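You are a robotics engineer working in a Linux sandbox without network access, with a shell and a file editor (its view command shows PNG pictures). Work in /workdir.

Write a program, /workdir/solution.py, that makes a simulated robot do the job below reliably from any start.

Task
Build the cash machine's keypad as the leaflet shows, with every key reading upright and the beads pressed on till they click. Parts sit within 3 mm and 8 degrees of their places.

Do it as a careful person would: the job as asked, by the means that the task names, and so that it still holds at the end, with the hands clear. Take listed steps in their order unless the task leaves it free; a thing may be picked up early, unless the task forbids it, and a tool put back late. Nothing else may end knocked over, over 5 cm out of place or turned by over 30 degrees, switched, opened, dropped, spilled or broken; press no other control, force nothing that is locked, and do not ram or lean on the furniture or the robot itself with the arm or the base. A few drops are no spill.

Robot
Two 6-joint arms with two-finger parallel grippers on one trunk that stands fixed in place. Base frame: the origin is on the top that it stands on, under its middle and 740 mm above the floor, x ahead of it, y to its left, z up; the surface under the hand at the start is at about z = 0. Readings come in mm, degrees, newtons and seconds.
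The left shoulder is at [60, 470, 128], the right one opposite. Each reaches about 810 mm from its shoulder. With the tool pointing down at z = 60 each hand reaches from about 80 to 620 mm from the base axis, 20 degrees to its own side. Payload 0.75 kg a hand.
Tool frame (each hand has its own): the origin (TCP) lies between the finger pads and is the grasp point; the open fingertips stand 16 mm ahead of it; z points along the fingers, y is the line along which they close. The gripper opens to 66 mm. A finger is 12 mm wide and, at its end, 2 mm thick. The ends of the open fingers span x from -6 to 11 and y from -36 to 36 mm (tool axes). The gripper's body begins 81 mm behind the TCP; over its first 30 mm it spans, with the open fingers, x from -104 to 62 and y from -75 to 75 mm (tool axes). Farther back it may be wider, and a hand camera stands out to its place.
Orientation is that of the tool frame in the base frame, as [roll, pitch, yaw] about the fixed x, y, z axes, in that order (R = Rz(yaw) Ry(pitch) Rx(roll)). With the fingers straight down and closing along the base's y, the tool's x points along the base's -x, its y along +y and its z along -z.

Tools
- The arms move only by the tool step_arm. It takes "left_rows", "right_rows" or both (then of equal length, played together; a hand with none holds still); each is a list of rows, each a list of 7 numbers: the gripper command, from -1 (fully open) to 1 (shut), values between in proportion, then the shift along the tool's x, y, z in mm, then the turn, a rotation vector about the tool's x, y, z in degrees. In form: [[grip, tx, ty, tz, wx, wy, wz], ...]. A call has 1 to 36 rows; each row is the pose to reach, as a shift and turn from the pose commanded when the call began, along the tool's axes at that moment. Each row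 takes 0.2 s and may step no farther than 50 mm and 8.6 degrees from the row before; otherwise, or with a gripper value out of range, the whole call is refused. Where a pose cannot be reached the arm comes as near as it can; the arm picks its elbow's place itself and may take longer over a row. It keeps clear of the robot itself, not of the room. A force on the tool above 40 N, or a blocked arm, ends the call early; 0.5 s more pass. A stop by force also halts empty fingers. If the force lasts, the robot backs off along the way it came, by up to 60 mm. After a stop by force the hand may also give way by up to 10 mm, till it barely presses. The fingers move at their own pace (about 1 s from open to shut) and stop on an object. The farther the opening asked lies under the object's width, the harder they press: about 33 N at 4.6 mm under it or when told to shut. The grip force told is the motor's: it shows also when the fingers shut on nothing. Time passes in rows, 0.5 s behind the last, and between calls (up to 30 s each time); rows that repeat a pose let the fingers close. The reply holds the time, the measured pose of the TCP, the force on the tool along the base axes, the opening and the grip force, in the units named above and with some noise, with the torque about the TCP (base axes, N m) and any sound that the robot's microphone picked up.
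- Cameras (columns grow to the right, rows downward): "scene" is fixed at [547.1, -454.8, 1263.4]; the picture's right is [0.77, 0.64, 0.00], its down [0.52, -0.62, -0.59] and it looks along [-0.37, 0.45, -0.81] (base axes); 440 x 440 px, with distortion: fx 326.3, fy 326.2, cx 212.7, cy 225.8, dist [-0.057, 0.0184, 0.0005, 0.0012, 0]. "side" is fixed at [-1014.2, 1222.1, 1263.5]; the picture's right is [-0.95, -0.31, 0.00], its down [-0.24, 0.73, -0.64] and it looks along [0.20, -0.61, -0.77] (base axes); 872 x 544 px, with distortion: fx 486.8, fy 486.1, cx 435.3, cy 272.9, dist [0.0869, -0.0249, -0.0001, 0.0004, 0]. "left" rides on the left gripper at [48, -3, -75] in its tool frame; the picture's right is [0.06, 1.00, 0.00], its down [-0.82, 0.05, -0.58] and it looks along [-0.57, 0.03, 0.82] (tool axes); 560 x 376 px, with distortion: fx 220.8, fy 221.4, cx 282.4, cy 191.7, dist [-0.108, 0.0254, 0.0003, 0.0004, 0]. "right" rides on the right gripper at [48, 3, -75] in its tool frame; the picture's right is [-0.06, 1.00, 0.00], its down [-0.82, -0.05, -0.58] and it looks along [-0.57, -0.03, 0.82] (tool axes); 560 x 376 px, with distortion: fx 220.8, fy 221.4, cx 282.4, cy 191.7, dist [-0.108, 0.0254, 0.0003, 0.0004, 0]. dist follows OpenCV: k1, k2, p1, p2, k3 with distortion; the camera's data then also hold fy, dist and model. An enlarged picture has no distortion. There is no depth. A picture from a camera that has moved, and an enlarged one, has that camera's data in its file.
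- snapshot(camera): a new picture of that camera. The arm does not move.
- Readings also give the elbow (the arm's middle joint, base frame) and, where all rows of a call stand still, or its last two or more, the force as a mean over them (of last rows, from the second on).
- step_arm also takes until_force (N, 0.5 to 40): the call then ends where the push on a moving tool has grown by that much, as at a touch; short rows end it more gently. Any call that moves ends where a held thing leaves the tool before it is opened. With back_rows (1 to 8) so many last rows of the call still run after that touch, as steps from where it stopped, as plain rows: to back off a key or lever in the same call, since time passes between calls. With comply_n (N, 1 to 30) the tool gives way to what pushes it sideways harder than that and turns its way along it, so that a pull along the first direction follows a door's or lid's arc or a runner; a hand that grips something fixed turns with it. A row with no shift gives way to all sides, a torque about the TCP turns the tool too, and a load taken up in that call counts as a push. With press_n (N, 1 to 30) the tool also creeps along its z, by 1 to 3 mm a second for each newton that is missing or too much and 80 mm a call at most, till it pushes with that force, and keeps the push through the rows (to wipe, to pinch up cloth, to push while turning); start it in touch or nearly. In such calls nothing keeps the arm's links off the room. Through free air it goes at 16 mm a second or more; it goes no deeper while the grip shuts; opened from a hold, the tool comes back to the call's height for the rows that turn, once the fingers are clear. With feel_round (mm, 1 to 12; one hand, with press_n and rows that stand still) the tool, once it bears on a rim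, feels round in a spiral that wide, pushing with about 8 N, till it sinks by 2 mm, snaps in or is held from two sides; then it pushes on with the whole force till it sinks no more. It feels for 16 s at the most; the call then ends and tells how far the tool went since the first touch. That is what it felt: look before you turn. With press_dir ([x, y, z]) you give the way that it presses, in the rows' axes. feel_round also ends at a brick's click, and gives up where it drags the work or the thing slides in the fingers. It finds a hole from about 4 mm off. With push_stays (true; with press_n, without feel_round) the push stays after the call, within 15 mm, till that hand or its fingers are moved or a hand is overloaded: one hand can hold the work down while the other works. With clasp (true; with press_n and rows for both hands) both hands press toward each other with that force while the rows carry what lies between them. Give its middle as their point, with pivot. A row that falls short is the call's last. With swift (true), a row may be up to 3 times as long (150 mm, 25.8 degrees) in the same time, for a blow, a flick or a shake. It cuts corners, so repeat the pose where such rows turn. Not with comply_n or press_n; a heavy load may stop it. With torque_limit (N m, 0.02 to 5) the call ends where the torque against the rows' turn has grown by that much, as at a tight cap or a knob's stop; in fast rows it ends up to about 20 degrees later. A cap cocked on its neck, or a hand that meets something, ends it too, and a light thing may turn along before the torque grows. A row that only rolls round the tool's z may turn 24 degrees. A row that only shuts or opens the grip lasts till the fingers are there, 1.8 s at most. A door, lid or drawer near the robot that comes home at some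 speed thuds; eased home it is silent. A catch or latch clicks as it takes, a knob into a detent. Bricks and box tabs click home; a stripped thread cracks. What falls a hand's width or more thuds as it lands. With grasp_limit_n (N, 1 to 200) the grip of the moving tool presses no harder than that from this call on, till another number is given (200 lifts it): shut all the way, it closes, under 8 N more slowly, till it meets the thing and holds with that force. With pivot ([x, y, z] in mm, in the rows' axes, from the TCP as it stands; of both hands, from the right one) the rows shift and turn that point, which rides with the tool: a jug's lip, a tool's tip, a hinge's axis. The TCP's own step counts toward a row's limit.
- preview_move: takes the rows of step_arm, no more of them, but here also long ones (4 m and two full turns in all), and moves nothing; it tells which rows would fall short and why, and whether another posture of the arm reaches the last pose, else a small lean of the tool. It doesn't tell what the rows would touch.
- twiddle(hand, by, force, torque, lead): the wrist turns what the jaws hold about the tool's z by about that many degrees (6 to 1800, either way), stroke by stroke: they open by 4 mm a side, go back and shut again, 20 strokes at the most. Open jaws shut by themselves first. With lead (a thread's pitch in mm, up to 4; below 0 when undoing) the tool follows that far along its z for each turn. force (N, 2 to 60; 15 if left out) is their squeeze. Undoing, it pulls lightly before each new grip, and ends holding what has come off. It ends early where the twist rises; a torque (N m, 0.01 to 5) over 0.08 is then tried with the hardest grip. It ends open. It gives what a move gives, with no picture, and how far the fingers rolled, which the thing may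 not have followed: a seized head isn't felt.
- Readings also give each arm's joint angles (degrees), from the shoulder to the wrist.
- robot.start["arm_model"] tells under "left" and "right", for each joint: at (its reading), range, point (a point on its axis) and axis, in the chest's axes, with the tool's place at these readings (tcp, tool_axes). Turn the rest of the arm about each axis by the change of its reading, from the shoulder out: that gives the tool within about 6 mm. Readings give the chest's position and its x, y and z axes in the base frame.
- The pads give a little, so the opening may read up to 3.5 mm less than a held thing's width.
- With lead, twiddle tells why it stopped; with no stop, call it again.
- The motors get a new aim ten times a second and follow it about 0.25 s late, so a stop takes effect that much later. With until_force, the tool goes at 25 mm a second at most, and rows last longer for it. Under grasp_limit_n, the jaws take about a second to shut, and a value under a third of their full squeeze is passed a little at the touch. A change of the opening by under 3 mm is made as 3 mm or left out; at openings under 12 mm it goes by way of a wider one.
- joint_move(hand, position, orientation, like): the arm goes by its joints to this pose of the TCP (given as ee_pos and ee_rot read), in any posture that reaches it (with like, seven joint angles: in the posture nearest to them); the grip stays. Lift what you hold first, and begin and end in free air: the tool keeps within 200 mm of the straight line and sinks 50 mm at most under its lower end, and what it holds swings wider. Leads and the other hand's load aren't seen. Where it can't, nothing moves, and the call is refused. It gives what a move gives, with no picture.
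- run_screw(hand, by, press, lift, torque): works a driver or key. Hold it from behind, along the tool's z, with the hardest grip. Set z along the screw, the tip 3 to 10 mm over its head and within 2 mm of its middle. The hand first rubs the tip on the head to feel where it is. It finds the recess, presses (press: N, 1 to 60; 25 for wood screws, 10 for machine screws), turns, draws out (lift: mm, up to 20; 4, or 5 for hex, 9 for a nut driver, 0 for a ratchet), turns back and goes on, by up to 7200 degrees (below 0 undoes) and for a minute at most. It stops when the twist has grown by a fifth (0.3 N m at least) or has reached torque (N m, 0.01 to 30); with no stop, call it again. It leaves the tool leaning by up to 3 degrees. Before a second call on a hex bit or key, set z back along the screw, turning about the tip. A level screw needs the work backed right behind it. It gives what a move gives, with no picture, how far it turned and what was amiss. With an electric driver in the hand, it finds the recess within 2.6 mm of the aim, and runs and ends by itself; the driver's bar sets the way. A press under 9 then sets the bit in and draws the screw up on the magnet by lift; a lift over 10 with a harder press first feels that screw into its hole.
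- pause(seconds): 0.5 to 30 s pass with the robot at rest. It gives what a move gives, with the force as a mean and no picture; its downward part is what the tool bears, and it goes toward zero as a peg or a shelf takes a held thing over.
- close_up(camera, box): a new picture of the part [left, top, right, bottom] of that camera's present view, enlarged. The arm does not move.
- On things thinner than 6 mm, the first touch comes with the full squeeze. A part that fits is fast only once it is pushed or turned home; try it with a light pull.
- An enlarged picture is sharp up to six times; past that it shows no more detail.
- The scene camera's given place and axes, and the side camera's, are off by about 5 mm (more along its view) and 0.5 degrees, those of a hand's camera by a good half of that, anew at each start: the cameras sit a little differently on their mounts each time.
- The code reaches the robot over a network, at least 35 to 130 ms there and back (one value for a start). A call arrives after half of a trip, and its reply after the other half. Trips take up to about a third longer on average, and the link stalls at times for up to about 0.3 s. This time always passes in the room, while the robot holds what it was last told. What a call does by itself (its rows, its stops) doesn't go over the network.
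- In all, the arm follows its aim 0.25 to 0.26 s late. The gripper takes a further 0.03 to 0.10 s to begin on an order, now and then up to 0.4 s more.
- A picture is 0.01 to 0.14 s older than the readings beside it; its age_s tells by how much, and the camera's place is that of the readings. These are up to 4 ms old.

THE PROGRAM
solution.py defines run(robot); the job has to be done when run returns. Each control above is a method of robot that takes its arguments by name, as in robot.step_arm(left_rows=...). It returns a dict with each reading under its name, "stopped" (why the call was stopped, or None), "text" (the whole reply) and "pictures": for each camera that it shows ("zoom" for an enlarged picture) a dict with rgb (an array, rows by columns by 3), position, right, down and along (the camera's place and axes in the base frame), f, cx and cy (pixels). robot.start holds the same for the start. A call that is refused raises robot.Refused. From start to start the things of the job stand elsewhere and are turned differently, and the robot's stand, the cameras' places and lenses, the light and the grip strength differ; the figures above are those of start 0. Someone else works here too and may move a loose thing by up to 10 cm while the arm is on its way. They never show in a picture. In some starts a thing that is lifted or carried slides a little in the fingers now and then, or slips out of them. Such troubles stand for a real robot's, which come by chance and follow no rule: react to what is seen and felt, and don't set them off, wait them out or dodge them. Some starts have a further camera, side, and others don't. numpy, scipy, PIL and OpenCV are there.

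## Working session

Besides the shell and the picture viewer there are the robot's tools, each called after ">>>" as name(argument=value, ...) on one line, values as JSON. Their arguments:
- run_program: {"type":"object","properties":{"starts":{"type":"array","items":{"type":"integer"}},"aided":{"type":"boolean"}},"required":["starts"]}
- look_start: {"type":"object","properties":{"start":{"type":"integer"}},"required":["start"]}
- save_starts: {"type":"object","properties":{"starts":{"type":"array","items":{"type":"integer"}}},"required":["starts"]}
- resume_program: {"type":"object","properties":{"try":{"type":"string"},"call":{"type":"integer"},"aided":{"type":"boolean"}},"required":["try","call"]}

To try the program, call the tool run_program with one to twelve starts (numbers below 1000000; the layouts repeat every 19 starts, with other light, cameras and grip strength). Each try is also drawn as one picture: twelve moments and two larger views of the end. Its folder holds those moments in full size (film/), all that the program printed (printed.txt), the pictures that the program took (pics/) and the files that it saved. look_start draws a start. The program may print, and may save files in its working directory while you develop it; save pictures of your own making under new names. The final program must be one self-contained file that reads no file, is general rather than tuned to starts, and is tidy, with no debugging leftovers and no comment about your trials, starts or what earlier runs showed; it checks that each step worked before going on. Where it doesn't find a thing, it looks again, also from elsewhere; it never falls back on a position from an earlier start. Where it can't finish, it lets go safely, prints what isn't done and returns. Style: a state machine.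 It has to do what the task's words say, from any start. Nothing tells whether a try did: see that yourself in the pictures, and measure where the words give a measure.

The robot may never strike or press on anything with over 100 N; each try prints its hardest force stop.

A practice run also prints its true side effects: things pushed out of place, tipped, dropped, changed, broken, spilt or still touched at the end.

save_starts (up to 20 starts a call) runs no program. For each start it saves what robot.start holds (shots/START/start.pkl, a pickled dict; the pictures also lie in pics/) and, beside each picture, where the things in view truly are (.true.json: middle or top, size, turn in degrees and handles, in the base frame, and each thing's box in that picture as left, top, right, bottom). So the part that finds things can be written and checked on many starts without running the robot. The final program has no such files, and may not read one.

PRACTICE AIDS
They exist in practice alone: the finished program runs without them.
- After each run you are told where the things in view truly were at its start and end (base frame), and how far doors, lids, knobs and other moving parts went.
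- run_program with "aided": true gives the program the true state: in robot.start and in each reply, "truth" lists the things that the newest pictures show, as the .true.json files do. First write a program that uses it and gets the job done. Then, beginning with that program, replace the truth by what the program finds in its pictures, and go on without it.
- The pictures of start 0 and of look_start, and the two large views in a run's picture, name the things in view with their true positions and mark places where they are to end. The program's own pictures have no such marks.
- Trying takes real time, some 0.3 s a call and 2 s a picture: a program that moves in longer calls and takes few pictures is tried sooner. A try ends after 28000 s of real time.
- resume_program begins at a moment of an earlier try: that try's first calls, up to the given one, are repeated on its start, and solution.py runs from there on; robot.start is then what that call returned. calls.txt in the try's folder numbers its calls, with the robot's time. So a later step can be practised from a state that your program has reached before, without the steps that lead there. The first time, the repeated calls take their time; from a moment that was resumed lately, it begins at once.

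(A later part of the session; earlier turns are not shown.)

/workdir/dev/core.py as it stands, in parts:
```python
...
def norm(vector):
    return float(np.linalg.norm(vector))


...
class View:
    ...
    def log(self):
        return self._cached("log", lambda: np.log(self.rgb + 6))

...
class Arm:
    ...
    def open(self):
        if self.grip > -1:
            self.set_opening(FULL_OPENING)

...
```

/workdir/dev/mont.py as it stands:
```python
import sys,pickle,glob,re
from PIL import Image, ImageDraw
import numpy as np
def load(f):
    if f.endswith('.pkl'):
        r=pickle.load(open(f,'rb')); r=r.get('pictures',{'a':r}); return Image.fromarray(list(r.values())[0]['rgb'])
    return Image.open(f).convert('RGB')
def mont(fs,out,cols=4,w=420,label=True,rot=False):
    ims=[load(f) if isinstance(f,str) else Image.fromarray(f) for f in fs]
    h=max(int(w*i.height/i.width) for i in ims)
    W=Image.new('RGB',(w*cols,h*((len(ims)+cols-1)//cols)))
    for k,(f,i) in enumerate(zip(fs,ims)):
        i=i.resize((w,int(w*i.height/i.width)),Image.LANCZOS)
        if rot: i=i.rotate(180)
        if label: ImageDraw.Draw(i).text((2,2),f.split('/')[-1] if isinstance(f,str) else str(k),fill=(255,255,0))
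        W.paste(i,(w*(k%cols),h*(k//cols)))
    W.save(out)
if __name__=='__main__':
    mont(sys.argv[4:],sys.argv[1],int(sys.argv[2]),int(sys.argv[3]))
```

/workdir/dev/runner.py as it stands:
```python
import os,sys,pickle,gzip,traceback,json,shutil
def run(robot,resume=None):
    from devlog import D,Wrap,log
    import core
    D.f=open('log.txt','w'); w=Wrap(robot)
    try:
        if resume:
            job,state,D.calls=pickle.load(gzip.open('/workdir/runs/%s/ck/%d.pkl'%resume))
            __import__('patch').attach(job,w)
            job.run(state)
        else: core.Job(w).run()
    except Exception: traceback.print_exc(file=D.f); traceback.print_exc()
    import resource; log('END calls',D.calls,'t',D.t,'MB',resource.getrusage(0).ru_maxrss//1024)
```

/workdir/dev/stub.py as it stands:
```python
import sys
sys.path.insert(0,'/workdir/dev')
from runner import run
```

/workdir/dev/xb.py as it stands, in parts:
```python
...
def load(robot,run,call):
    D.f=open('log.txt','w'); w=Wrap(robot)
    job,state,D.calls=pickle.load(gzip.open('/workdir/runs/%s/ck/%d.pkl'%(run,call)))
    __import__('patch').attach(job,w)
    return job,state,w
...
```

```bash
cd /workdir; cp dev/stub.py solution.py; df -h /workdir | tail -1; du -sh runs
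```

```text
/dev/vda        252G   22G   61G  27% /
19G	runs
```

>>> run_program(starts=[763,772,773,774,775,776,777,778,779,780,781,782])

```text
start 763: the program ran to its end; ended at 1120 s after 791 calls; force stops 0; side effects: none; picture: runs/034_start763/film.png
truly, at the start (base frame, mm): push switch middle [458.0, -4.0, 16.0], turned -109.0 degrees; spring stick middle [406.0, 115.0, 16.0], turned -90.0 degrees; key frame middle [400.0, -365.0, 23.0], turned -90.0 degrees; number one key middle [518.0, 147.0, 13.0], turned 160.0 degrees; number two key middle [138.0, -241.0, 11.0], turned -2.0 degrees; number three key middle [220.0, 55.0, 19.0], turned -172.0 degrees; number four key middle [438.0, 179.0, 19.0], turned -139.0 degrees; number five key middle [270.0, -385.0, 19.0], turned -87.0 degrees; number six key middle [269.0, 164.0, 19.0], turned 20.0 degrees; number seven key middle [139.0, -182.0, 11.0], turned 50.0 degrees; number eight key middle [346.0, 184.0, 19.0], turned 133.0 degrees; number nine key middle [373.0, 70.0, 19.0], turned 84.0 degrees; cancel key middle [211.0, -52.0, 18.0], turned 87.0 degrees; confirm key middle [233.0, -433.0, 19.0], turned 78.0 degrees; red bead middle [514.0, -114.0, 8.0], turned -96.0 degrees; red bead middle [444.0, -128.0, 16.0], turned -139.0 degrees
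truly, at the end (base frame, mm): push switch middle [299.0, -165.0, 22.0], turned -180.0 degrees; spring stick middle [329.0, -165.0, 22.0], turned -90.0 degrees; key frame middle [331.0, -109.0, 35.0], turned -90.0 degrees; number one key middle [369.0, -43.0, 43.0], turned -90.0 degrees; number two key middle [369.0, -81.0, 43.0], turned -90.0 degrees; number three key middle [369.0, -120.0, 43.0], turned -90.0 degrees; number four key middle [331.0, -44.0, 43.0], turned -90.0 degrees; number five key middle [331.0, -81.0, 43.0], turned -90.0 degrees; number six key middle [331.0, -119.0, 43.0], turned -90.0 degrees; number seven key middle [293.0, -43.0, 43.0], turned -90.0 degrees; number eight key middle [294.0, -81.0, 43.0], turned -90.0 degrees; number nine key middle [293.0, -119.0, 43.0], turned -91.0 degrees; cancel key middle [361.0, -165.0, 41.0], turned -90.0 degrees; confirm key middle [306.0, -164.0, 41.0], turned -90.0 degrees; red bead middle [331.0, -201.0, 46.0], turned -55.0 degrees; red bead middle [393.0, -19.0, 46.0], turned -138.0 degrees
The keypad is built.

start 772: the simulator could not run this start; take another

start 773: the program ran to its end; ended at 1329 s after 943 calls; force stops 0; side effects: none; picture: runs/034_start773/film.png
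truly, at the start (base frame, mm): push switch middle [354.0, 42.0, 16.0], turned -174.0 degrees; spring stick middle [406.0, 115.0, 16.0], turned -90.0 degrees; key frame middle [400.0, -365.0, 23.0], turned -90.0 degrees; number one key middle [314.0, 291.0, 15.0], turned 34.0 degrees; number two key middle [160.0, -334.0, 11.0], turned 56.0 degrees; number three key middle [326.0, 126.0, 19.0], turned 179.0 degrees; number four key middle [504.0, 212.0, 16.0], turned 52.0 degrees; number five key middle [199.0, -472.0, 11.0], turned -87.0 degrees; number six key middle [432.0, 253.0, 19.0], turned -139.0 degrees; number seven key middle [200.0, -213.0, 14.0], turned 51.0 degrees; number eight key middle [233.0, 145.0, 19.0], turned -86.0 degrees; number nine key middle [479.0, 24.0, 19.0], turned 59.0 degrees; cancel key middle [339.0, 189.0, 19.0], turned -118.0 degrees; confirm key middle [210.0, -428.0, 17.0], turned -86.0 degrees; red bead middle [509.0, -63.0, 8.0], turned 95.0 degrees; red bead middle [510.0, -160.0, 8.0], turned -178.0 degrees
truly, at the end (base frame, mm): push switch middle [299.0, -165.0, 22.0], turned 90.0 degrees; spring stick middle [330.0, -166.0, 22.0], turned -90.0 degrees; key frame middle [330.0, -110.0, 35.0], turned -90.0 degrees; number one key middle [369.0, -44.0, 43.0], turned -90.0 degrees; number two key middle [369.0, -82.0, 43.0], turned -90.0 degrees; number three key middle [369.0, -120.0, 43.0], turned -90.0 degrees; number four key middle [331.0, -44.0, 43.0], turned -90.0 degrees; number five key middle [331.0, -81.0, 43.0], turned -90.0 degrees; number six key middle [331.0, -119.0, 43.0], turned -91.0 degrees; number seven key middle [294.0, -43.0, 43.0], turned -90.0 degrees; number eight key middle [293.0,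 -82.0, 43.0], turned -90.0 degrees; number nine key middle [293.0, -119.0, 43.0], turned -90.0 degrees; cancel key middle [361.0, -166.0, 41.0], turned -90.0 degrees; confirm key middle [306.0, -166.0, 41.0], turned -90.0 degrees; red bead middle [331.0, -201.0, 46.0], turned 127.0 degrees; red bead middle [269.0, -19.0, 46.0], turned 52.0 degrees
The keypad is built.

start 774: the program ran to its end; ended at 1528 s after 1109 calls; force stops 0; side effects: none; picture: runs/034_start774/film.png
truly, at the start (base frame, mm): push switch middle [403.0, 34.0, 16.0], turned -155.0 degrees; spring stick middle [469.0, 136.0, 16.0], turned -177.0 degrees; key frame middle [400.0, -365.0, 23.0], turned -90.0 degrees; number one key middle [325.0, 74.0, 19.0], turned -177.0 degrees; number two key middle [131.0, -216.0, 11.0], turned -38.0 degrees; number three key middle [410.0, 183.0, 19.0], turned 103.0 degrees; number four key middle [220.0, 79.0, 19.0], turned 23.0 degrees; number five key middle [246.0, -455.0, 19.0], turned 132.0 degrees; number six key middle [189.0, 117.0, 13.0], turned 20.0 degrees; number seven key middle [292.0, -252.0, 19.0], turned 127.0 degrees; number eight key middle [198.0, 171.0, 14.0], turned 117.0 degrees; number nine key middle [441.0, -159.0, 19.0], turned -96.0 degrees; cancel key middle [458.0, 287.0, 17.0], turned -179.0 degrees; confirm key middle [207.0, -356.0, 17.0], turned 147.0 degrees; red bead middle [508.0, -51.0, 8.0], turned -86.0 degrees; red bead middle [486.0, 29.0, 16.0], turned 72.0 degrees
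truly, at the end (base frame, mm): push switch middle [299.0, -166.0, 22.0], turned 90.0 degrees; key frame middle [331.0, -109.0, 35.0], turned -90.0 degrees; number one key middle [368.0, -43.0, 43.0], turned -90.0 degrees; number two key middle [369.0, -81.0, 43.0], turned -90.0 degrees; number three key middle [369.0, -119.0, 43.0], turned -90.0 degrees; number four key middle [331.0, -43.0, 43.0], turned -90.0 degrees; number five key middle [331.0, -81.0, 43.0], turned -90.0 degrees; number six key middle [331.0, -119.0, 43.0], turned -90.0 degrees; number seven key middle [293.0, -44.0, 43.0], turned -90.0 degrees; number eight key middle [293.0, -82.0, 43.0], turned -90.0 degrees; number nine key middle [292.0, -120.0, 43.0], turned -90.0 degrees; cancel key middle [362.0, -164.0, 41.0], turned -90.0 degrees; confirm key middle [306.0, -166.0, 41.0], turned -90.0 degrees; red bead middle [331.0, -202.0, 46.0], turned -68.0 degrees; red bead middle [392.0, -19.0, 46.0], turned 174.0 degrees; yellow painting t-shirt middle [355.0, 421.0, 35.0], its own corners (two of the hem, then the upper outer ends) [[360.0, 502.0, 2.0], [378.0, 426.0, 1.0], [257.0, 405.0, 1.0], [428.0, 482.0, 3.0]], the middle of its top edge [302.0, 329.0, 2.0], 17% lying open
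The keypad is built.

start 775: the program ran to its end; ended at 1119 s after 793 calls; force stops 0; side effects: none; picture: runs/034_start775/film.png
truly, at the start (base frame, mm): push switch middle [508.0, 143.0, 11.0], turned -72.0 degrees; spring stick middle [406.0, 165.0, 16.0], turned -90.0 degrees; key frame middle [400.0, -315.0, 23.0], turned -90.0 degrees; number one key middle [441.0, 303.0, 19.0], turned -90.0 degrees; number two key middle [149.0, -125.0, 11.0], turned -19.0 degrees; number three key middle [228.0, 251.0, 19.0], turned 129.0 degrees; number four key middle [389.0, 298.0, 19.0], turned 102.0 degrees; number five key middle [327.0, -445.0, 19.0], turned 167.0 degrees; number six key middle [297.0, 323.0, 19.0], turned -146.0 degrees; number seven key middle [201.0, -155.0, 11.0], turned 90.0 degrees; number eight key middle [219.0, 79.0, 19.0], turned 60.0 degrees; number nine key middle [451.0, 117.0, 19.0], turned 109.0 degrees; cancel key middle [298.0, 231.0, 19.0], turned 130.0 degrees; confirm key middle [199.0, -373.0, 16.0], turned -72.0 degrees; red bead middle [430.0, 51.0, 16.0], turned 122.0 degrees; red bead middle [446.0, -88.0, 16.0], turned -149.0 degrees
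truly, at the end (base frame, mm): push switch middle [298.0, -116.0, 22.0], turned 180.0 degrees; spring stick middle [329.0, -115.0, 22.0], turned -90.0 degrees; key frame middle [331.0, -59.0, 35.0], turned -90.0 degrees; number one key middle [368.0, 7.0, 43.0], turned -90.0 degrees; number two key middle [368.0, -31.0, 43.0], turned -90.0 degrees; number three key middle [368.0, -70.0, 43.0], turned -90.0 degrees; number four key middle [330.0, 7.0, 43.0], turned -90.0 degrees; number five key middle [330.0, -31.0, 43.0], turned -90.0 degrees; number six key middle [330.0, -69.0, 43.0], turned -90.0 degrees; number seven key middle [292.0, 7.0, 43.0], turned -90.0 degrees; number eight key middle [292.0, -30.0, 43.0], turned -90.0 degrees; number nine key middle [292.0, -68.0, 43.0], turned -90.0 degrees; cancel key middle [361.0, -115.0, 41.0], turned -90.0 degrees; confirm key middle [306.0, -114.0, 41.0], turned -90.0 degrees; red bead middle [392.0, 30.0, 46.0], turned -97.0 degrees; red bead middle [268.0, 30.0, 46.0], turned -158.0 degrees
Trouble at switch: the fingers sit too low on the switch
The keypad is built.

start 776: the simulator could not run this start; take another

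start 777: the program ran to its end; ended at 1335 s after 962 calls; force stops 0; side effects: none; picture: runs/034_start777/film.png
truly, at the start (base frame, mm): push switch middle [403.0, -45.0, 16.0], turned 149.0 degrees; spring stick middle [357.0, 215.0, 16.0], turned -90.0 degrees; key frame middle [350.0, -265.0, 23.0], turned -90.0 degrees; number one key middle [182.0, 125.0, 19.0], turned 48.0 degrees; number two key middle [241.0, -155.0, 19.0], turned 106.0 degrees; number three key middle [158.0, 199.0, 16.0], turned 134.0 degrees; number four key middle [224.0, 283.0, 19.0], turned -176.0 degrees; number five key middle [187.0, -312.0, 19.0], turned -59.0 degrees; number six key middle [204.0, 359.0, 19.0], turned 110.0 degrees; number seven key middle [94.0, -88.0, 11.0], turned -55.0 degrees; number eight key middle [253.0, 365.0, 19.0], turned -49.0 degrees; number nine key middle [322.0, 146.0, 19.0], turned 159.0 degrees; cancel key middle [158.0, 311.0, 17.0], turned 78.0 degrees; confirm key middle [162.0, -250.0, 18.0], turned -91.0 degrees; red bead middle [383.0, -87.0, 16.0], turned -20.0 degrees; red bead middle [454.0, 147.0, 8.0], turned 147.0 degrees
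truly, at the end (base frame, mm): push switch middle [249.0, -66.0, 22.0], turned 90.0 degrees; spring stick middle [279.0, -66.0, 22.0], turned -90.0 degrees; key frame middle [281.0, -11.0, 35.0], turned -90.0 degrees; number one key middle [319.0, 55.0, 43.0], turned -90.0 degrees; number two key middle [319.0, 17.0, 43.0], turned -90.0 degrees; number three key middle [319.0, -20.0, 43.0], turned -90.0 degrees; number four key middle [281.0, 56.0, 43.0], turned -90.0 degrees; number five key middle [281.0, 18.0, 43.0], turned -90.0 degrees; number six key middle [281.0, -21.0, 43.0], turned -90.0 degrees; number seven key middle [244.0, 55.0, 43.0], turned -90.0 degrees; number eight key middle [243.0, 17.0, 43.0], turned -90.0 degrees; number nine key middle [243.0, -21.0, 43.0], turned -90.0 degrees; cancel key middle [312.0, -67.0, 41.0], turned -90.0 degrees; confirm key middle [255.0, -67.0, 41.0], turned -90.0 degrees; red bead middle [218.0, 80.0, 46.0], turned -53.0 degrees; red bead middle [280.0, -102.0, 46.0], turned 25.0 degrees
The keypad is built.

start 778: the program ran to its end; ended at 1024 s after 770 calls; force stops 0; side effects: none; picture: runs/034_start778/film.png
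truly, at the start (base frame, mm): push switch middle [508.0, -10.0, 11.0], turned -83.0 degrees; spring stick middle [406.0, 215.0, 16.0], turned -90.0 degrees; key frame middle [400.0, -265.0, 23.0], turned -90.0 degrees; number one key middle [250.0, 167.0, 19.0], turned -111.0 degrees; number two key middle [216.0, -83.0, 19.0], turned 136.0 degrees; number three key middle [277.0, 283.0, 19.0], turned 65.0 degrees; number four key middle [480.0, 317.0, 19.0], turned 31.0 degrees; number five key middle [241.0, -302.0, 19.0], turned -93.0 degrees; number six key middle [305.0, 358.0, 19.0], turned 81.0 degrees; number seven key middle [140.0, -59.0, 11.0], turned -58.0 degrees; number eight key middle [493.0, 259.0, 19.0], turned 136.0 degrees; number nine key middle [521.0, 20.0, 13.0], turned 79.0 degrees; cancel key middle [357.0, 269.0, 19.0], turned 38.0 degrees; confirm key middle [248.0, -382.0, 19.0], turned -109.0 degrees; red bead middle [440.0, 161.0, 16.0], turned 118.0 degrees; red bead middle [487.0, 188.0, 16.0], turned 0.0 degrees
truly, at the end (base frame, mm): push switch middle [299.0, -65.0, 22.0], turned -90.0 degrees; spring stick middle [329.0, -66.0, 22.0], turned -90.0 degrees; key frame middle [330.0, -9.0, 35.0], turned -90.0 degrees; number one key middle [368.0, 57.0, 43.0], turned -90.0 degrees; number two key middle [368.0, 19.0, 43.0], turned -90.0 degrees; number three key middle [368.0, -19.0, 43.0], turned -90.0 degrees; number four key middle [329.0, 57.0, 43.0], turned -90.0 degrees; number five key middle [330.0, 19.0, 43.0], turned -90.0 degrees; number six key middle [329.0, -19.0, 43.0], turned -90.0 degrees; number seven key middle [291.0, 57.0, 43.0], turned -90.0 degrees; number eight key middle [291.0, 19.0, 43.0],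 turned -90.0 degrees; number nine key middle [292.0, -19.0, 43.0], turned -90.0 degrees; cancel key middle [360.0, -65.0, 41.0], turned -90.0 degrees; confirm key middle [305.0, -66.0, 41.0], turned -90.0 degrees; red bead middle [268.0, 80.0, 46.0], turned -21.0 degrees; red bead middle [330.0, -102.0, 46.0], turned -141.0 degrees
The keypad is built.

start 779: the program ran to its end; ended at 1146 s after 841 calls; force stops 0; side effects: none; picture: runs/034_start779/film.png
truly, at the start (base frame, mm): push switch middle [336.0, 220.0, 16.0], turned -101.0 degrees; spring stick middle [425.0, 252.0, 23.0], turned -102.0 degrees; key frame middle [350.0, -215.0, 23.0], turned -90.0 degrees; number one key middle [205.0, 401.0, 19.0], turned 33.0 degrees; number two key middle [103.0, 18.0, 11.0], turned -165.0 degrees; number three key middle [172.0, 67.0, 19.0], turned 1.0 degrees; number four key middle [458.0, 322.0, 15.0], turned 127.0 degrees; number five key middle [229.0, -210.0, 19.0], turned 42.0 degrees; number six key middle [142.0, 141.0, 13.0], turned 78.0 degrees; number seven key middle [94.0, -117.0, 11.0], turned -172.0 degrees; number eight key middle [331.0, 387.0, 19.0], turned -135.0 degrees; number nine key middle [399.0, 56.0, 19.0], turned 159.0 degrees; cancel key middle [418.0, 418.0, 19.0], turned 44.0 degrees; confirm key middle [169.0, -251.0, 19.0], turned 87.0 degrees; red bead middle [406.0, 205.0, 16.0], turned 13.0 degrees; red bead middle [410.0, 0.0, 16.0], turned 53.0 degrees
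truly, at the end (base frame, mm): push switch middle [248.0, -16.0, 22.0], turned -180.0 degrees; spring stick middle [278.0, -16.0, 22.0], turned -90.0 degrees; key frame middle [281.0, 41.0, 35.0], turned -90.0 degrees; number one key middle [319.0, 107.0, 43.0], turned -90.0 degrees; number two key middle [319.0, 69.0, 43.0], turned -90.0 degrees; number three key middle [319.0, 31.0, 43.0], turned -90.0 degrees; number four key middle [281.0, 107.0, 43.0], turned -90.0 degrees; number five key middle [281.0, 69.0, 43.0], turned -90.0 degrees; number six key middle [280.0, 32.0, 43.0], turned -90.0 degrees; number seven key middle [243.0, 108.0, 43.0], turned -90.0 degrees; number eight key middle [243.0, 70.0, 43.0], turned -90.0 degrees; number nine key middle [244.0, 31.0, 43.0], turned -89.0 degrees; cancel key middle [312.0, -15.0, 41.0], turned -90.0 degrees; confirm key middle [256.0, -15.0, 41.0], turned -90.0 degrees; red bead middle [342.0, 131.0, 46.0], turned 100.0 degrees; red bead middle [218.0, 131.0, 46.0], turned 38.0 degrees
The keypad is built.

start 780: the simulator could not run this start; take another

start 781: the simulator could not run this start; take another

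start 782: the program ran to its end; ended at 1271 s after 948 calls; force stops 0; side effects: none; picture: runs/034_start782/film.png
truly, at the start (base frame, mm): push switch middle [458.0, -4.0, 16.0], turned -109.0 degrees; spring stick middle [406.0, 115.0, 16.0], turned -90.0 degrees; key frame middle [400.0, -365.0, 23.0], turned -90.0 degrees; number one key middle [518.0, 147.0, 13.0], turned 160.0 degrees; number two key middle [138.0, -241.0, 11.0], turned -2.0 degrees; number three key middle [220.0, 55.0, 19.0], turned -172.0 degrees; number four key middle [438.0, 179.0, 19.0], turned -139.0 degrees; number five key middle [270.0, -385.0, 19.0], turned -87.0 degrees; number six key middle [269.0, 164.0, 19.0], turned 20.0 degrees; number seven key middle [139.0, -182.0, 11.0], turned 50.0 degrees; number eight key middle [346.0, 184.0, 19.0], turned 133.0 degrees; number nine key middle [373.0, 70.0, 19.0], turned 84.0 degrees; cancel key middle [211.0, -52.0, 18.0], turned 87.0 degrees; confirm key middle [233.0, -433.0, 19.0], turned 78.0 degrees; red bead middle [514.0, -114.0, 8.0], turned -96.0 degrees; red bead middle [444.0, -128.0, 16.0], turned -139.0 degrees
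truly, at the end (base frame, mm): push switch middle [299.0, -165.0, 22.0], turned 180.0 degrees; spring stick middle [329.0, -165.0, 22.0], turned -90.0 degrees; key frame middle [331.0, -108.0, 35.0], turned -90.0 degrees; number one key middle [370.0, -43.0, 43.0], turned -90.0 degrees; number two key middle [369.0, -80.0, 43.0], turned -90.0 degrees; number three key middle [369.0, -118.0, 43.0], turned -90.0 degrees; number four key middle [332.0, -42.0, 43.0], turned -90.0 degrees; number five key middle [332.0, -80.0, 43.0], turned -90.0 degrees; number six key middle [332.0, -118.0, 43.0], turned -90.0 degrees; number seven key middle [294.0, -42.0, 43.0], turned -90.0 degrees; number eight key middle [293.0, -81.0, 43.0], turned -90.0 degrees; number nine key middle [293.0, -118.0, 43.0], turned -90.0 degrees; cancel key middle [362.0, -164.0, 41.0], turned -90.0 degrees; confirm key middle [306.0, -165.0, 41.0], turned -90.0 degrees; red bead middle [331.0, -201.0, 46.0], turned -67.0 degrees; red bead middle [393.0, -19.0, 46.0], turned 141.0 degrees
The keypad is built.
```

```bash
cd /workdir; for d in runs/034_*; do echo $d; grep -E "TROUBLE|NO MOVE|STOPPED|BLOCKED" $d/log.txt | cut -c1-200; done; grep -n -E "CHECK (stick|switch|frame)| move " runs/034_start774/log.txt | cut -c1-170 | head -50
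```

```text
runs/034_start763
runs/034_start773
runs/034_start774
runs/034_start775
TROUBLE the fingers sit too low on the switch
runs/034_start777
runs/034_start778
runs/034_start779
runs/034_start782
275: move switch right final cost 27.92 lean 10.00 10.00 gaps 7 5 caution 1.00
533:== CHECK switch call 318 t 425 cpu 40
539:CHECK switch 0 [-1.4 -0.2 0.0 0.5 -0.8 -0.6]
541: move stick left [282.1 42.0 15.5] cost 40.87 lean 0.00 0.03 gaps 7 7 caution 1.00
576: move stick right final cost 3.50 lean 0.00 0.00 gaps 7 5 caution 1.00
634:== CHECK stick call 379 t 516 cpu 43
640:CHECK stick 0 [0.2 -0.1 -0.3 -0.2 0.0 0.3]
642: move frame right final cost 1.14 lean 0.00 0.69 gaps 7 7 caution 1.00
681:== CHECK frame call 406 t 556 cpu 47
685:CHECK frame 0 [0.1 -0.0 0.0 0.1 -0.1 0.4]
687: move bead 1 right final cost 14.19 lean -10.00 10.00 gaps 7 5 caution 1.00
735: move bead 2 left final cost 21.20 lean 20.00 20.00 gaps 7 5 caution 1.00
812: move bead 3 right [482.1 -218.0 16.4] cost 53.73 lean 105.00 15.00 gaps 7 7 caution 1.00
848: move bead 3 right [482.1 -218.0 17.4] cost 56.03 lean -60.00 30.00 gaps 7 7 caution 1.00
884: move bead 3 right final cost 2.00 lean 0.00 0.00 gaps 7 5 caution 1.00
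929: move 1 right final cost 16.06 lean 10.00 10.00 gaps 7 7 caution 1.00
974: move 2 right final cost 1.76 lean 0.00 0.00 gaps 7 7 caution 1.00
1018: move 3 left [322.1 62.0 18.5] cost 34.90 lean 0.00 0.00 gaps 7 7 caution 1.00
1052: move 3 right final cost 6.80 lean -10.00 10.00 gaps 7 7 caution 1.00
1100: move 4 right final cost 11.47 lean 0.00 0.00 gaps 7 7 caution 1.00
1147: move 5 right final cost 9.00 lean 0.00 0.00 gaps 7 4 caution 1.00
1195: move 6 left [242.1 122.0 21.0] cost 39.44 lean 90.00 0.00 gaps 7 7 caution 1.00
1245: move 6 left [262.1 62.0 22.0] cost 63.31 lean -60.00 29.64 gaps 7 7 caution 1.00
1277: move 6 right final cost 13.11 lean 0.00 0.00 gaps 7 4 caution 1.00
1336: move 7 right final cost 0.00 lean 0.00 0.00 gaps 7 7 caution 1.00
1381: move 8 left [262.1 62.0 18.5] cost 47.47 lean 20.00 5.38 gaps 7 7 caution 1.00
1392: move 8 left [262.1 62.0 18.5] cost 52.82 lean -20.00 1.82 gaps 7 7 caution 1.00
1422: move 8 right final cost 13.21 lean 0.00 0.00 gaps 7 4 caution 1.00
1469: move 9 right final cost 9.00 lean 0.00 0.00 gaps 7 4 caution 1.00
1514: move confirm right final cost 10.40 lean 10.00 15.32 gaps 7 5 caution 1.00
1580: move cancel left [322.1 62.0 18.5] cost 44.19 lean -10.00 10.84 gaps 7 7 caution 1.00
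1615: move cancel right final cost 8.80 lean -10.00 10.00 gaps 7 5 caution 1.00
```

View /workdir/runs/034_start774/film.png

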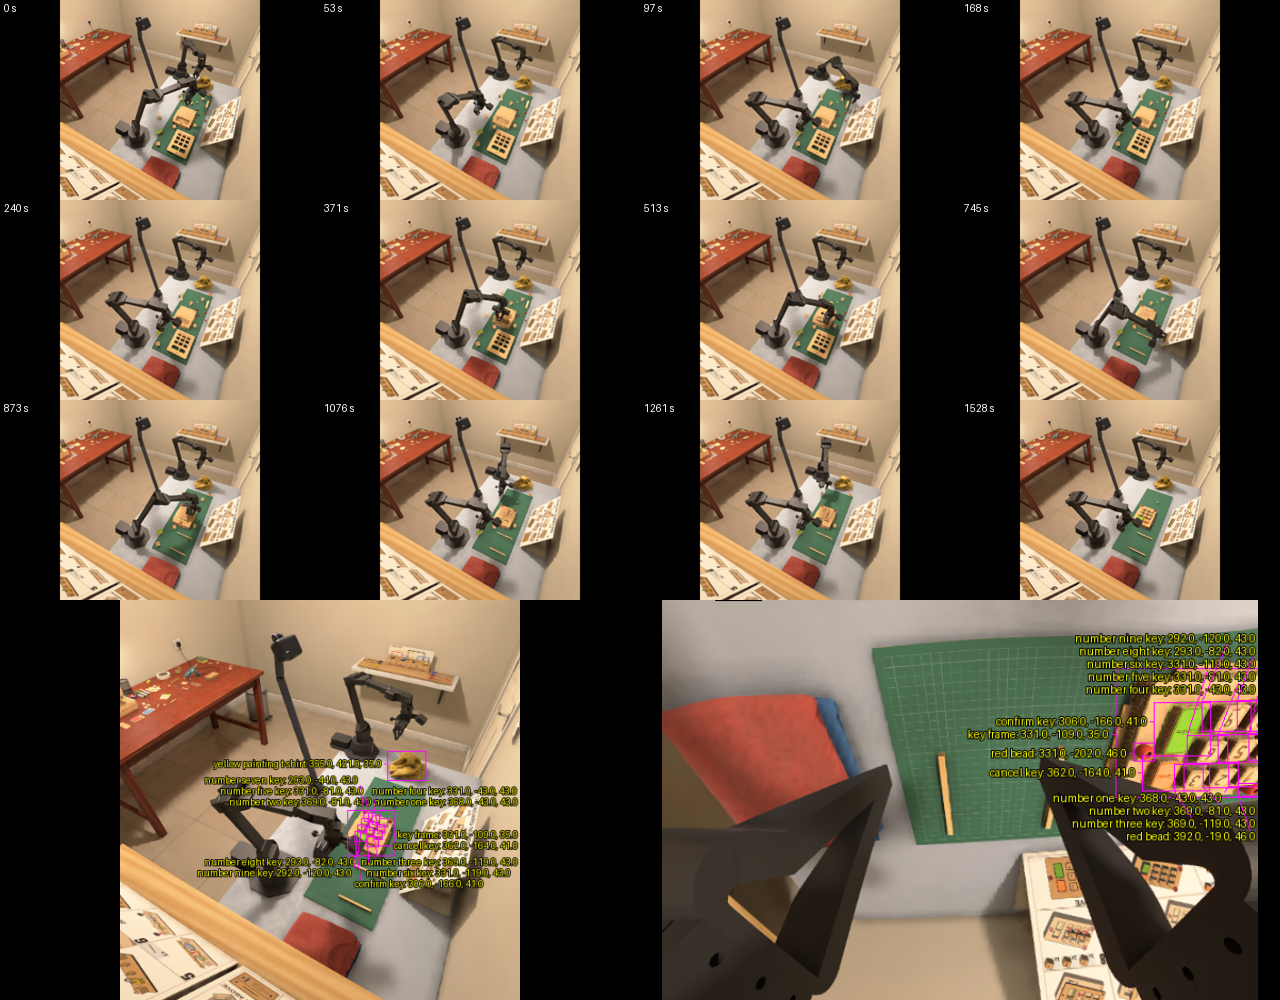

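```bash
cd /workdir; sed -n 275,540p runs/034_start774/log.txt | grep -v -E "^   (err|berth|glance)" | grep -E "^==|down|in hand|shut|at grasp|TROUB" | cut -c1-150 | head -70; echo; grep -n -B12 -A3 TROUBLE runs/034_start775/log.txt | cut -c1-170
```

```text
== PICK switch call 189 t 263 cpu 35
   at grasp [0.2 -0.0 -0.1 0.9 0.6 0.1]
   shut 18.70 20.00
   in hand [-0.6 -0.1 -0.0 -1.4 -0.2 -0.3]
== SEAT switch call 207 t 293 cpu 36
   in hand [-2.3 -0.0 -0.5 -1.5 -0.4 -0.3]
   in hand [-2.1 0.0 -1.2 -1.5 -0.4 -0.3]
   down [-0.3 0.4 -0.3 -0.1 -0.5 -2.5] [2.1 3.6 6.6]
   in hand [-2.3 0.1 -1.0 -1.5 -0.4 -0.3]
   down [-0.2 0.2 -0.2 -1.2 -1.5 -3.0] [1.0 2.2 9.3]
   in hand [-2.1 0.1 -1.1 -1.5 -0.4 -0.3]
   down [-0.1 0.4 -0.1 -0.9 -1.1 -2.5] [0.8 1.5 8.8]
   in hand [-1.4 0.2 -0.7 -1.6 -0.3 -0.3]
   down [-0.2 0.4 0.1 -3.2 -0.9 -2.3] [0.0 -2.4 7.8]
   in hand [-1.0 0.2 -0.4 -1.6 -0.2 -0.3]
   down [-0.3 0.3 -0.4 -0.2 -1.8 -1.9] [3.7 5.2 8.0]
   in hand [-0.6 0.2 -0.2 -1.6 -0.2 -0.3]
   down [-0.4 0.2 -0.1 -1.0 -2.6 -1.8] [1.5 0.7 5.9]
   in hand [-0.8 0.1 -0.3 -1.6 -0.2 -0.3]
   down [-0.3 0.1 -0.1 -0.3 -0.6 -2.0] [1.6 2.0 7.1]
   in hand [-0.7 0.0 -0.2 -1.6 -0.2 -0.3]
   down [-0.4 0.4 0.5 -2.0 -2.9 -2.6] [3.6 4.4 9.3]
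   in hand [-0.4 -0.1 -0.1 -1.6 -0.1 -0.3]
   down [-0.2 0.3 -0.2 1.5 -0.4 -2.2] [0.3 -0.8 7.6]
   in hand [-1.2 0.0 -0.0 -1.7 -0.3 -0.3]
   down [-0.1 0.3 0.4 -1.8 -0.2 -2.1] [1.8 2.6 7.0]
   in hand [-1.3 0.0 0.1 -1.7 -0.3 -0.3]
   down [-0.3 0.3 -0.3 -0.0 -3.0 -2.2] [4.0 5.3 7.8]
   in hand [-1.5 0.1 -0.0 -1.7 -0.4 -0.3]
   down [-0.3 0.3 0.0 -1.9 -1.4 -2.1] [-0.8 0.7 9.4]
   in hand [-1.3 0.1 -0.0 -1.7 -0.3 -0.3]
   down [-0.2 0.2 -0.2 1.0 -1.4 -2.3] [3.9 5.1 9.0]
   in hand [-1.0 0.2 0.0 -1.8 -0.3 -0.3]
   down [-0.1 0.1 0.1 -0.8 -2.9 -2.1] [0.0 2.3 6.9]
   in hand [-1.5 0.2 -0.1 -1.8 -0.4 -0.3]
   down [-0.0 0.1 -0.2 -0.5 0.9 0.6] [2.4 2.3 2.8]
== CHECK switch call 318 t 425 cpu 40
== CHOOSE switch call 320 t 425 cpu 40

182-   refit switch 0.98 1.00 1.00 [0.4 0.0 -0.4 -0.2 -0.4 -0.4]
183-      pic 18 call 126
184-   err left 0 4 [-0.9 1.7 -3.9 0.3 4.2 0.3] [-0.4 -0.6 0.3]
185-   err left 0 4 [-0.5 3.0 -4.6 0.6 2.4 -2.1] [0.5 -0.7 -0.5]
186-   at grasp [0.1 0.0 0.2 0.5 -0.7 -0.5]
187-   shut 18.90 20.00
188-   err left 0 4 [-0.1 -3.2 3.5 -0.2 -2.6 0.6] [-0.3 0.0 1.3]
189-   glance left True [0.0 0.0 -0.0 0.0 -0.1 0.1] [-37.0 43.0 59.0 1.0 75.0 123.0]
190-   refit switch 0.99 1.00 0.99 [0.8 -0.7 -0.7 0.7 0.2 0.5]
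191-      pic 19 call 132
192-   in hand [0.5 0.9 0.7 0.2 0.2 -1.0]
193-== SEAT switch call 132 t 186 cpu 23
194:TROUBLE the fingers sit too low on the switch
195-== RECOVER switch call 132 t 186 cpu 23
196-   recover 18.90 [509.1 139.3 32.9]
197-   err left 0 4 [0.0 2.9 -3.1 0.3 2.4 -0.6] [0.2 0.0 -1.2]
```

```bash
cd /workdir; cat > /tmp/t3.py <<'E'
import glob,re,collections,numpy as np
np.set_printoptions(precision=2,suppress=True,linewidth=170)
S=collections.defaultdict(list)
for f in sorted(glob.glob('runs/02[5-9]_*/log.txt')+glob.glob('runs/03*_*/log.txt')):
    cur=None; side=None
    for l in open(f):
        if l.startswith(' move '):
            side='left' if ' left ' in l else 'right'
        if l.startswith('=='):
            if cur and cur[2]: S[cur[0]].append((cur[1],cur[2],l.split()[1],side,cur[3]))
            cur=None
            m=re.match(r'== SEAT (\S+)',l)
            if m:
                k=m.group(1); k='key' if k.isdigit() else k
                cur=(k,f.split('/')[1],[],[])
        elif cur and l.startswith('   settled'):
            st=np.array(re.findall(r'-?\d+\.\d+',l),float)
        elif cur and l.startswith('   down'):
            cur[2].append(np.array(re.findall(r'-?\d+\.\d+',l),float)); cur[3].append(st)
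for k,v in S.items():
    n=np.array([len(x[1]) for x in v])
    print(k,len(v),dict(sorted(collections.Counter(n.tolist()).items())))
    for side in('left','right'):
        w=[x for x in v if x[3]==side]
        if len(w)<3: continue
        first=np.array([x[1][0][3:5] for x in w]); ok=np.array([x[1][-1][3:5] for x in w if x[2]!='RECOVER'])
        print('   ',side,len(w),'first landing mean',first.mean(0),'sd',first.std(0),' success mean',ok.mean(0),'sd',ok.std(0))
for k in('switch','stick','frame'):
  for x in S[k]:
    if len(x[1])>=7: print(k,x[0],x[3],x[2],len(x[1]),'final',x[1][-1][3:6],'first3',np.array([d[3:5] for d in x[1][:3]]).ravel())
import pickle; pickle.dump(dict(S),open('/tmp/seats.pkl','wb'))
E
python3 /tmp/t3.py
```

```text
switch 62 {1: 44, 2: 9, 3: 2, 4: 1, 5: 3, 7: 2, 15: 1}
    left 12 first landing mean [-0.33  0.86] sd [0.52 0.6 ]  success mean [-0.2   0.69] sd [0.41 0.44]
    right 50 first landing mean [-0.51 -0.67] sd [0.49 0.54]  success mean [-0.33 -0.43] sd [0.43 0.51]
stick 61 {1: 38, 2: 14, 3: 3, 5: 1, 6: 1, 7: 2, 16: 2}
    left 13 first landing mean [-0.64  0.92] sd [0.37 0.52]  success mean [-0.14  0.31] sd [0.31 0.44]
    right 48 first landing mean [-0.4 -0.6] sd [0.58 0.53]  success mean [-0.25 -0.41] sd [0.43 0.42]
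frame 59 {1: 59}
    right 58 first landing mean [-0.24 -0.32] sd [0.42 0.5 ]  success mean [-0.24 -0.32] sd [0.42 0.5 ]
bead 178 {1: 173, 2: 5}
    left 53 first landing mean [-0.46  1.1 ] sd [0.32 0.47]  success mean [-0.46  1.1 ] sd [0.32 0.47]
    right 125 first landing mean [-0.62 -0.5 ] sd [0.56 1.03]  success mean [-0.57 -0.36] sd [0.48 0.69]
key 522 {1: 496, 2: 21, 3: 1, 4: 4}
    left 264 first landing mean [-0.2   0.13] sd [0.46 0.63]  success mean [-0.17  0.09] sd [0.42 0.6 ]
    right 258 first landing mean [-0.08 -0.16] sd [0.53 0.61]  success mean [-0.06 -0.13] sd [0.5  0.56]
confirm 58 {1: 58}
    right 58 first landing mean [-0.11 -0.02] sd [0.53 0.71]  success mean [-0.11 -0.02] sd [0.53 0.71]
cancel 58 {1: 56, 2: 1, 6: 1}
    left 18 first landing mean [-0.47  0.28] sd [0.5 0.7]  success mean [-0.47 -0.01] sd [0.48 0.55]
    right 40 first landing mean [ 0.11 -0.16] sd [0.62 0.59]  success mean [ 0.11 -0.16] sd [0.62 0.59]
switch 025_start216 right CHECK 7 final [0.2 0.4 0.8] first3 [-0.8 -1.2 -1.9 -1.7 -1.1 -2.4]
switch 030_start223 right CHECK 7 final [-0.   0.1  0. ] first3 [-0.5 -1.3 -2.5 -2.4 -2.2 -1.4]
switch 034_start774 right CHECK 15 final [-0.5  0.9  0.6] first3 [-0.1 -0.5 -1.2 -1.5 -0.9 -1.1]
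stick 025_start214 right CHECK 7 final [-0.4 -0.4  0.5] first3 [-1.1 -1.  -0.8 -0.6 -0.8 -0.6]
stick 028_start217 right RECOVER 16 final [-2.1 -1.9 -2.4] first3 [-1.9 -1.3 -1.5 -2.1 -1.7 -0.8]
stick 028_start5 right CHECK 7 final [-0.7  0.2  1. ] first3 [-0.8 -1.8 -1.1 -1.7 -0.8 -1.8]
stick 032_start235 right RECOVER 16 final [ 0.4  0.1 -2.8] first3 [-0.2 -0.3 -0.5 -0.7  0.  -0.5]
```

```bash
cd /workdir; cat > /tmp/t4.py <<'E'
import pickle,numpy as np
np.set_printoptions(precision=2,suppress=True,linewidth=170)
from scipy.optimize import minimize
from scipy.stats import norm as N
S=pickle.load(open('/tmp/seats.pkl','rb'))
ASIDE = [(0, 0), (0, 0), (0, 0), (0.9, 0), (-0.9, 0), (0, 0.9), (0, -0.9), (1, 1), (-1, -1), (1, -1), (-1, 1),(1.7, 0), (-1.7, 0), (0, 1.7), (0, -1.7), (0, 0)]
for kinds in (('switch','stick'),('key','cancel','confirm'),('bead',)):
    rows=[]
    for k in kinds:
        for run,downs,nxt,side,sets in S[k]:
            if len(downs)==16: continue
            sh=np.array([60,470 if side=='left' else -470]); r=np.array([310,-70])-sh; r=r/np.linalg.norm(r); t=np.array([-r[1],r[0]])*(1 if side=='right' else -1)
            for i,(d,s) in enumerate(zip(downs,sets)):
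                aim=np.array(ASIDE[i])-s[3:5]; land=-d[3:5]
                ok=i==len(downs)-1 and nxt!='RECOVER'
                rows.append((aim@r,aim@t,land@r,land@t,ok,i))
    R=np.array(rows,float); ok=R[:,4]>0
    print(kinds,len(R))
    print(' ok  aim',R[ok,:2].mean(0),R[ok,:2].std(0),'land',R[ok,2:4].mean(0),R[ok,2:4].std(0),'drift',(R[ok,2:4]-R[ok,:2]).mean(0),(R[ok,2:4]-R[ok,:2]).std(0))
    print(' bad aim',R[~ok,:2].mean(0),R[~ok,:2].std(0),'land',R[~ok,2:4].mean(0),R[~ok,2:4].std(0),'drift',(R[~ok,2:4]-R[~ok,:2]).mean(0),(R[~ok,2:4]-R[~ok,:2]).std(0))
    for c,name in((0,'aim radial'),(1,'aim tang'),(2,'land radial'),(3,'land tang')):
        e=[-3,-0.8,-0.5,-0.25,0,0.25,0.5,0.8,1.2,1.6,4]
        print('  ',name,' '.join('%.1f:%d/%d'%(a,ok[(R[:,c]>=a)&(R[:,c]<b)].sum(),((R[:,c]>=a)&(R[:,c]<b)).sum()) for a,b in zip(e,e[1:])))
E
python3 /tmp/t4.py
```

```text
('switch', 'stick') 216
 ok  aim [-0.06  0.03] [0.39 0.33] land [ 0.51 -0.01] [0.55 0.32] drift [ 0.58 -0.04] [0.66 0.39]
 bad aim [0.12 0.  ] [0.5  0.58] land [ 1.72 -0.11] [0.9 0.7] drift [ 1.6  -0.12] [0.78 0.43]
   aim radial -3.0:7/10 -0.8:5/7 -0.5:21/38 -0.2:33/49 0.0:31/53 0.2:19/38 0.5:4/11 0.8:1/7 1.2:0/2 1.6:0/1
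   aim tang -3.0:3/8 -0.8:4/14 -0.5:19/32 -0.2:26/48 0.0:35/50 0.2:27/44 0.5:6/12 0.8:1/6 1.2:0/0 1.6:0/2
   land radial -3.0:3/3 -0.8:1/1 -0.5:5/6 -0.2:9/9 0.0:20/23 0.2:17/19 0.5:28/35 0.8:28/42 1.2:6/28 1.6:4/49
   land tang -3.0:1/16 -0.8:7/19 -0.5:18/34 -0.2:28/42 0.0:46/53 0.2:18/33 0.5:2/7 0.8:1/8 1.2:0/4 1.6:0/0
('key', 'cancel', 'confirm') 679
 ok  aim [ 0.01 -0.05] [0.36 0.35] land [ 0.14 -0.05] [0.65 0.41] drift [0.13 0.  ] [0.75 0.48]
 bad aim [0.04 0.04] [0.28 0.36] land [ 1.14 -0.09] [0.85 0.42] drift [ 1.1  -0.12] [0.87 0.5 ]
   aim radial -3.0:6/6 -0.8:43/43 -0.5:108/113 -0.2:148/165 0.0:158/167 0.2:127/134 0.5:44/47 0.8:4/4 1.2:0/0 1.6:0/0
   aim tang -3.0:5/5 -0.8:49/53 -0.5:149/154 -0.2:163/173 0.0:135/144 0.2:101/110 0.5:35/39 0.8:1/1 1.2:0/0 1.6:0/0
   land radial -3.0:50/51 -0.8:53/53 -0.5:66/68 -0.2:89/90 0.0:99/100 0.2:85/87 0.5:95/99 0.8:76/84 1.2:18/27 1.6:7/20
   land tang -3.0:18/19 -0.8:61/64 -0.5:118/125 -0.2:169/184 0.0:128/136 0.2:86/89 0.5:45/48 0.8:11/12 1.2:2/2 1.6:0/0
('bead',) 183
 ok  aim [-0.06 -0.06] [0.3  0.32] land [ 0.78 -0.19] [0.7  0.44] drift [ 0.83 -0.13] [0.76 0.55]
 bad aim [ 0.26 -0.  ] [0.22 0.22] land [4.48 0.56] [1.11 1.1 ] drift [4.22 0.56] [1.04 1.13]
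   aim radial -3.0:0/0 -0.8:11/11 -0.5:45/45 -0.2:44/45 0.0:42/42 0.2:33/37 0.5:3/3 0.8:0/0 1.2:0/0 1.6:0/0
   aim tang -3.0:0/0 -0.8:12/12 -0.5:47/48 -0.2:45/47 0.0:40/41 0.2:28/29 0.5:6/6 0.8:0/0 1.2:0/0 1.6:0/0
   land radial -3.0:0/0 -0.8:0/0 -0.5:1/1 -0.2:16/16 0.0:16/16 0.2:28/28 0.5:35/35 0.8:42/42 1.2:31/31 1.6:8/10
   land tang -3.0:13/14 -0.8:31/31 -0.5:42/42 -0.2:31/32 0.0:29/29 0.2:19/19 0.5:10/10 0.8:3/5 1.2:0/0 1.6:0/1
```

```bash
cd /workdir; cat runs/033_start254/printed.txt; python3 - <<'E'
import json,glob,os,re
fs=sorted(glob.glob('/workdir/runs/033_start254/pics/*.json'),key=lambda f:int(os.path.basename(f).split('_')[0]))
out=[]
for f in fs:
    n=int(os.path.basename(f).split('_')[0])
    if 150<n<420 and 'zoom' not in f:
        p=json.load(open(f)); out.append('%s %s'%(os.path.basename(f)[:-5],[round(v) for v in p['position']]))
print('; '.join(out))
E
grep -E "^ move stick" runs/*_start{235,216,7,45,26,64,197}/log.txt 2>/dev/null | cut -c1-170
```

```text
Trouble at stick: something is in the fingers' way
Trouble at stick: something is in the fingers' way
Trouble at stick: something is in the fingers' way
The keypad is built.
153_left [259, 58, 150]; 156_left [254, 141, 150]; 160_left [296, 288, 149]; 167_right [460, -135, 143]; 175_right [461, -135, 129]; 180_right [305, -125, 126]; 186_right [303, -125, 123]; 194_right [303, -131, 126]; 204_right [302, -135, 159]; 210_right [218, -214, 168]; 214_right [380, -219, 163]; 219_right [299, -232, 145]; 224_right [305, -128, 154]; 232_right [303, -124, 136]; 237_right [305, -116, 124]; 246_right [304, -108, 113]; 252_right [302, -103, 142]; 256_right [486, 4, 156]; 265_right [492, 25, 148]; 270_right [324, 73, 140]; 283_left [414, 83, 106]; 287_left [431, 86, 87]; 291_left [423, 70, 88]; 306_left [346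, 70, 137]; 324_left [423, 68, 86]; 328_left [409, 54, 88]; 342_left [362, 70, 149]; 346_left [313, 187, 133]; 349_left [234, 153, 146]; 354_left [395, 60, 143]; 360_right [288, 8, 131]; 369_right [291, 14, 117]; 375_right [425, -171, 114]; 384_right [429, -170, 141]; 391_right [404, -331, 155]; 398_right [403, -332, 136]; 404_right [336, -79, 151]; 411_right [336, -80, 164]; 415_right [504, -87, 146]
runs/032_start235/log.txt: move stick right final cost 44.77 lean 30.00 29.98 gaps 7 5 caution 1.00
runs/032_start235/log.txt: move stick right final cost 45.13 lean -30.00 30.05 gaps 7 5 caution 1.00
runs/032_start235/log.txt: move stick right [480.3 -161.1 15.5] cost 53.67 lean -30.00 29.98 gaps 7 7 caution 1.00
runs/032_start235/log.txt: move stick right final cost 2.00 lean 0.00 0.00 gaps 7 5 caution 1.00
runs/025_start216/log.txt: move stick right final cost 44.86 lean 30.00 29.99 gaps 7 5 caution 1.00
runs/023_start45/log.txt: move stick right final cost 44.85 lean -30.00 30.00 gaps 7 5 caution 1.00
runs/029_start45/log.txt: move stick right final cost 44.89 lean -30.00 29.98 gaps 7 5 caution 1.00
runs/029_start45/log.txt: move stick right final cost 44.71 lean 30.00 29.91 gaps 7 5 caution 1.00
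```

```bash
cd /workdir; P=runs/033_start254/pics; python3 dev/mont.py v/a.png 4 460 $P/204_right.png $P/205_zoom.png $P/211_zoom.png $P/215_zoom.png $P/256_right.png $P/265_right.png $P/270_right.png $P/283_left.png $P/287_left.png $P/291_left.png $P/306_left.png $P/324_left.png $P/328_left.png $P/342_left.png $P/346_left.png $P/354_left.png
```

```text
(no output)
```

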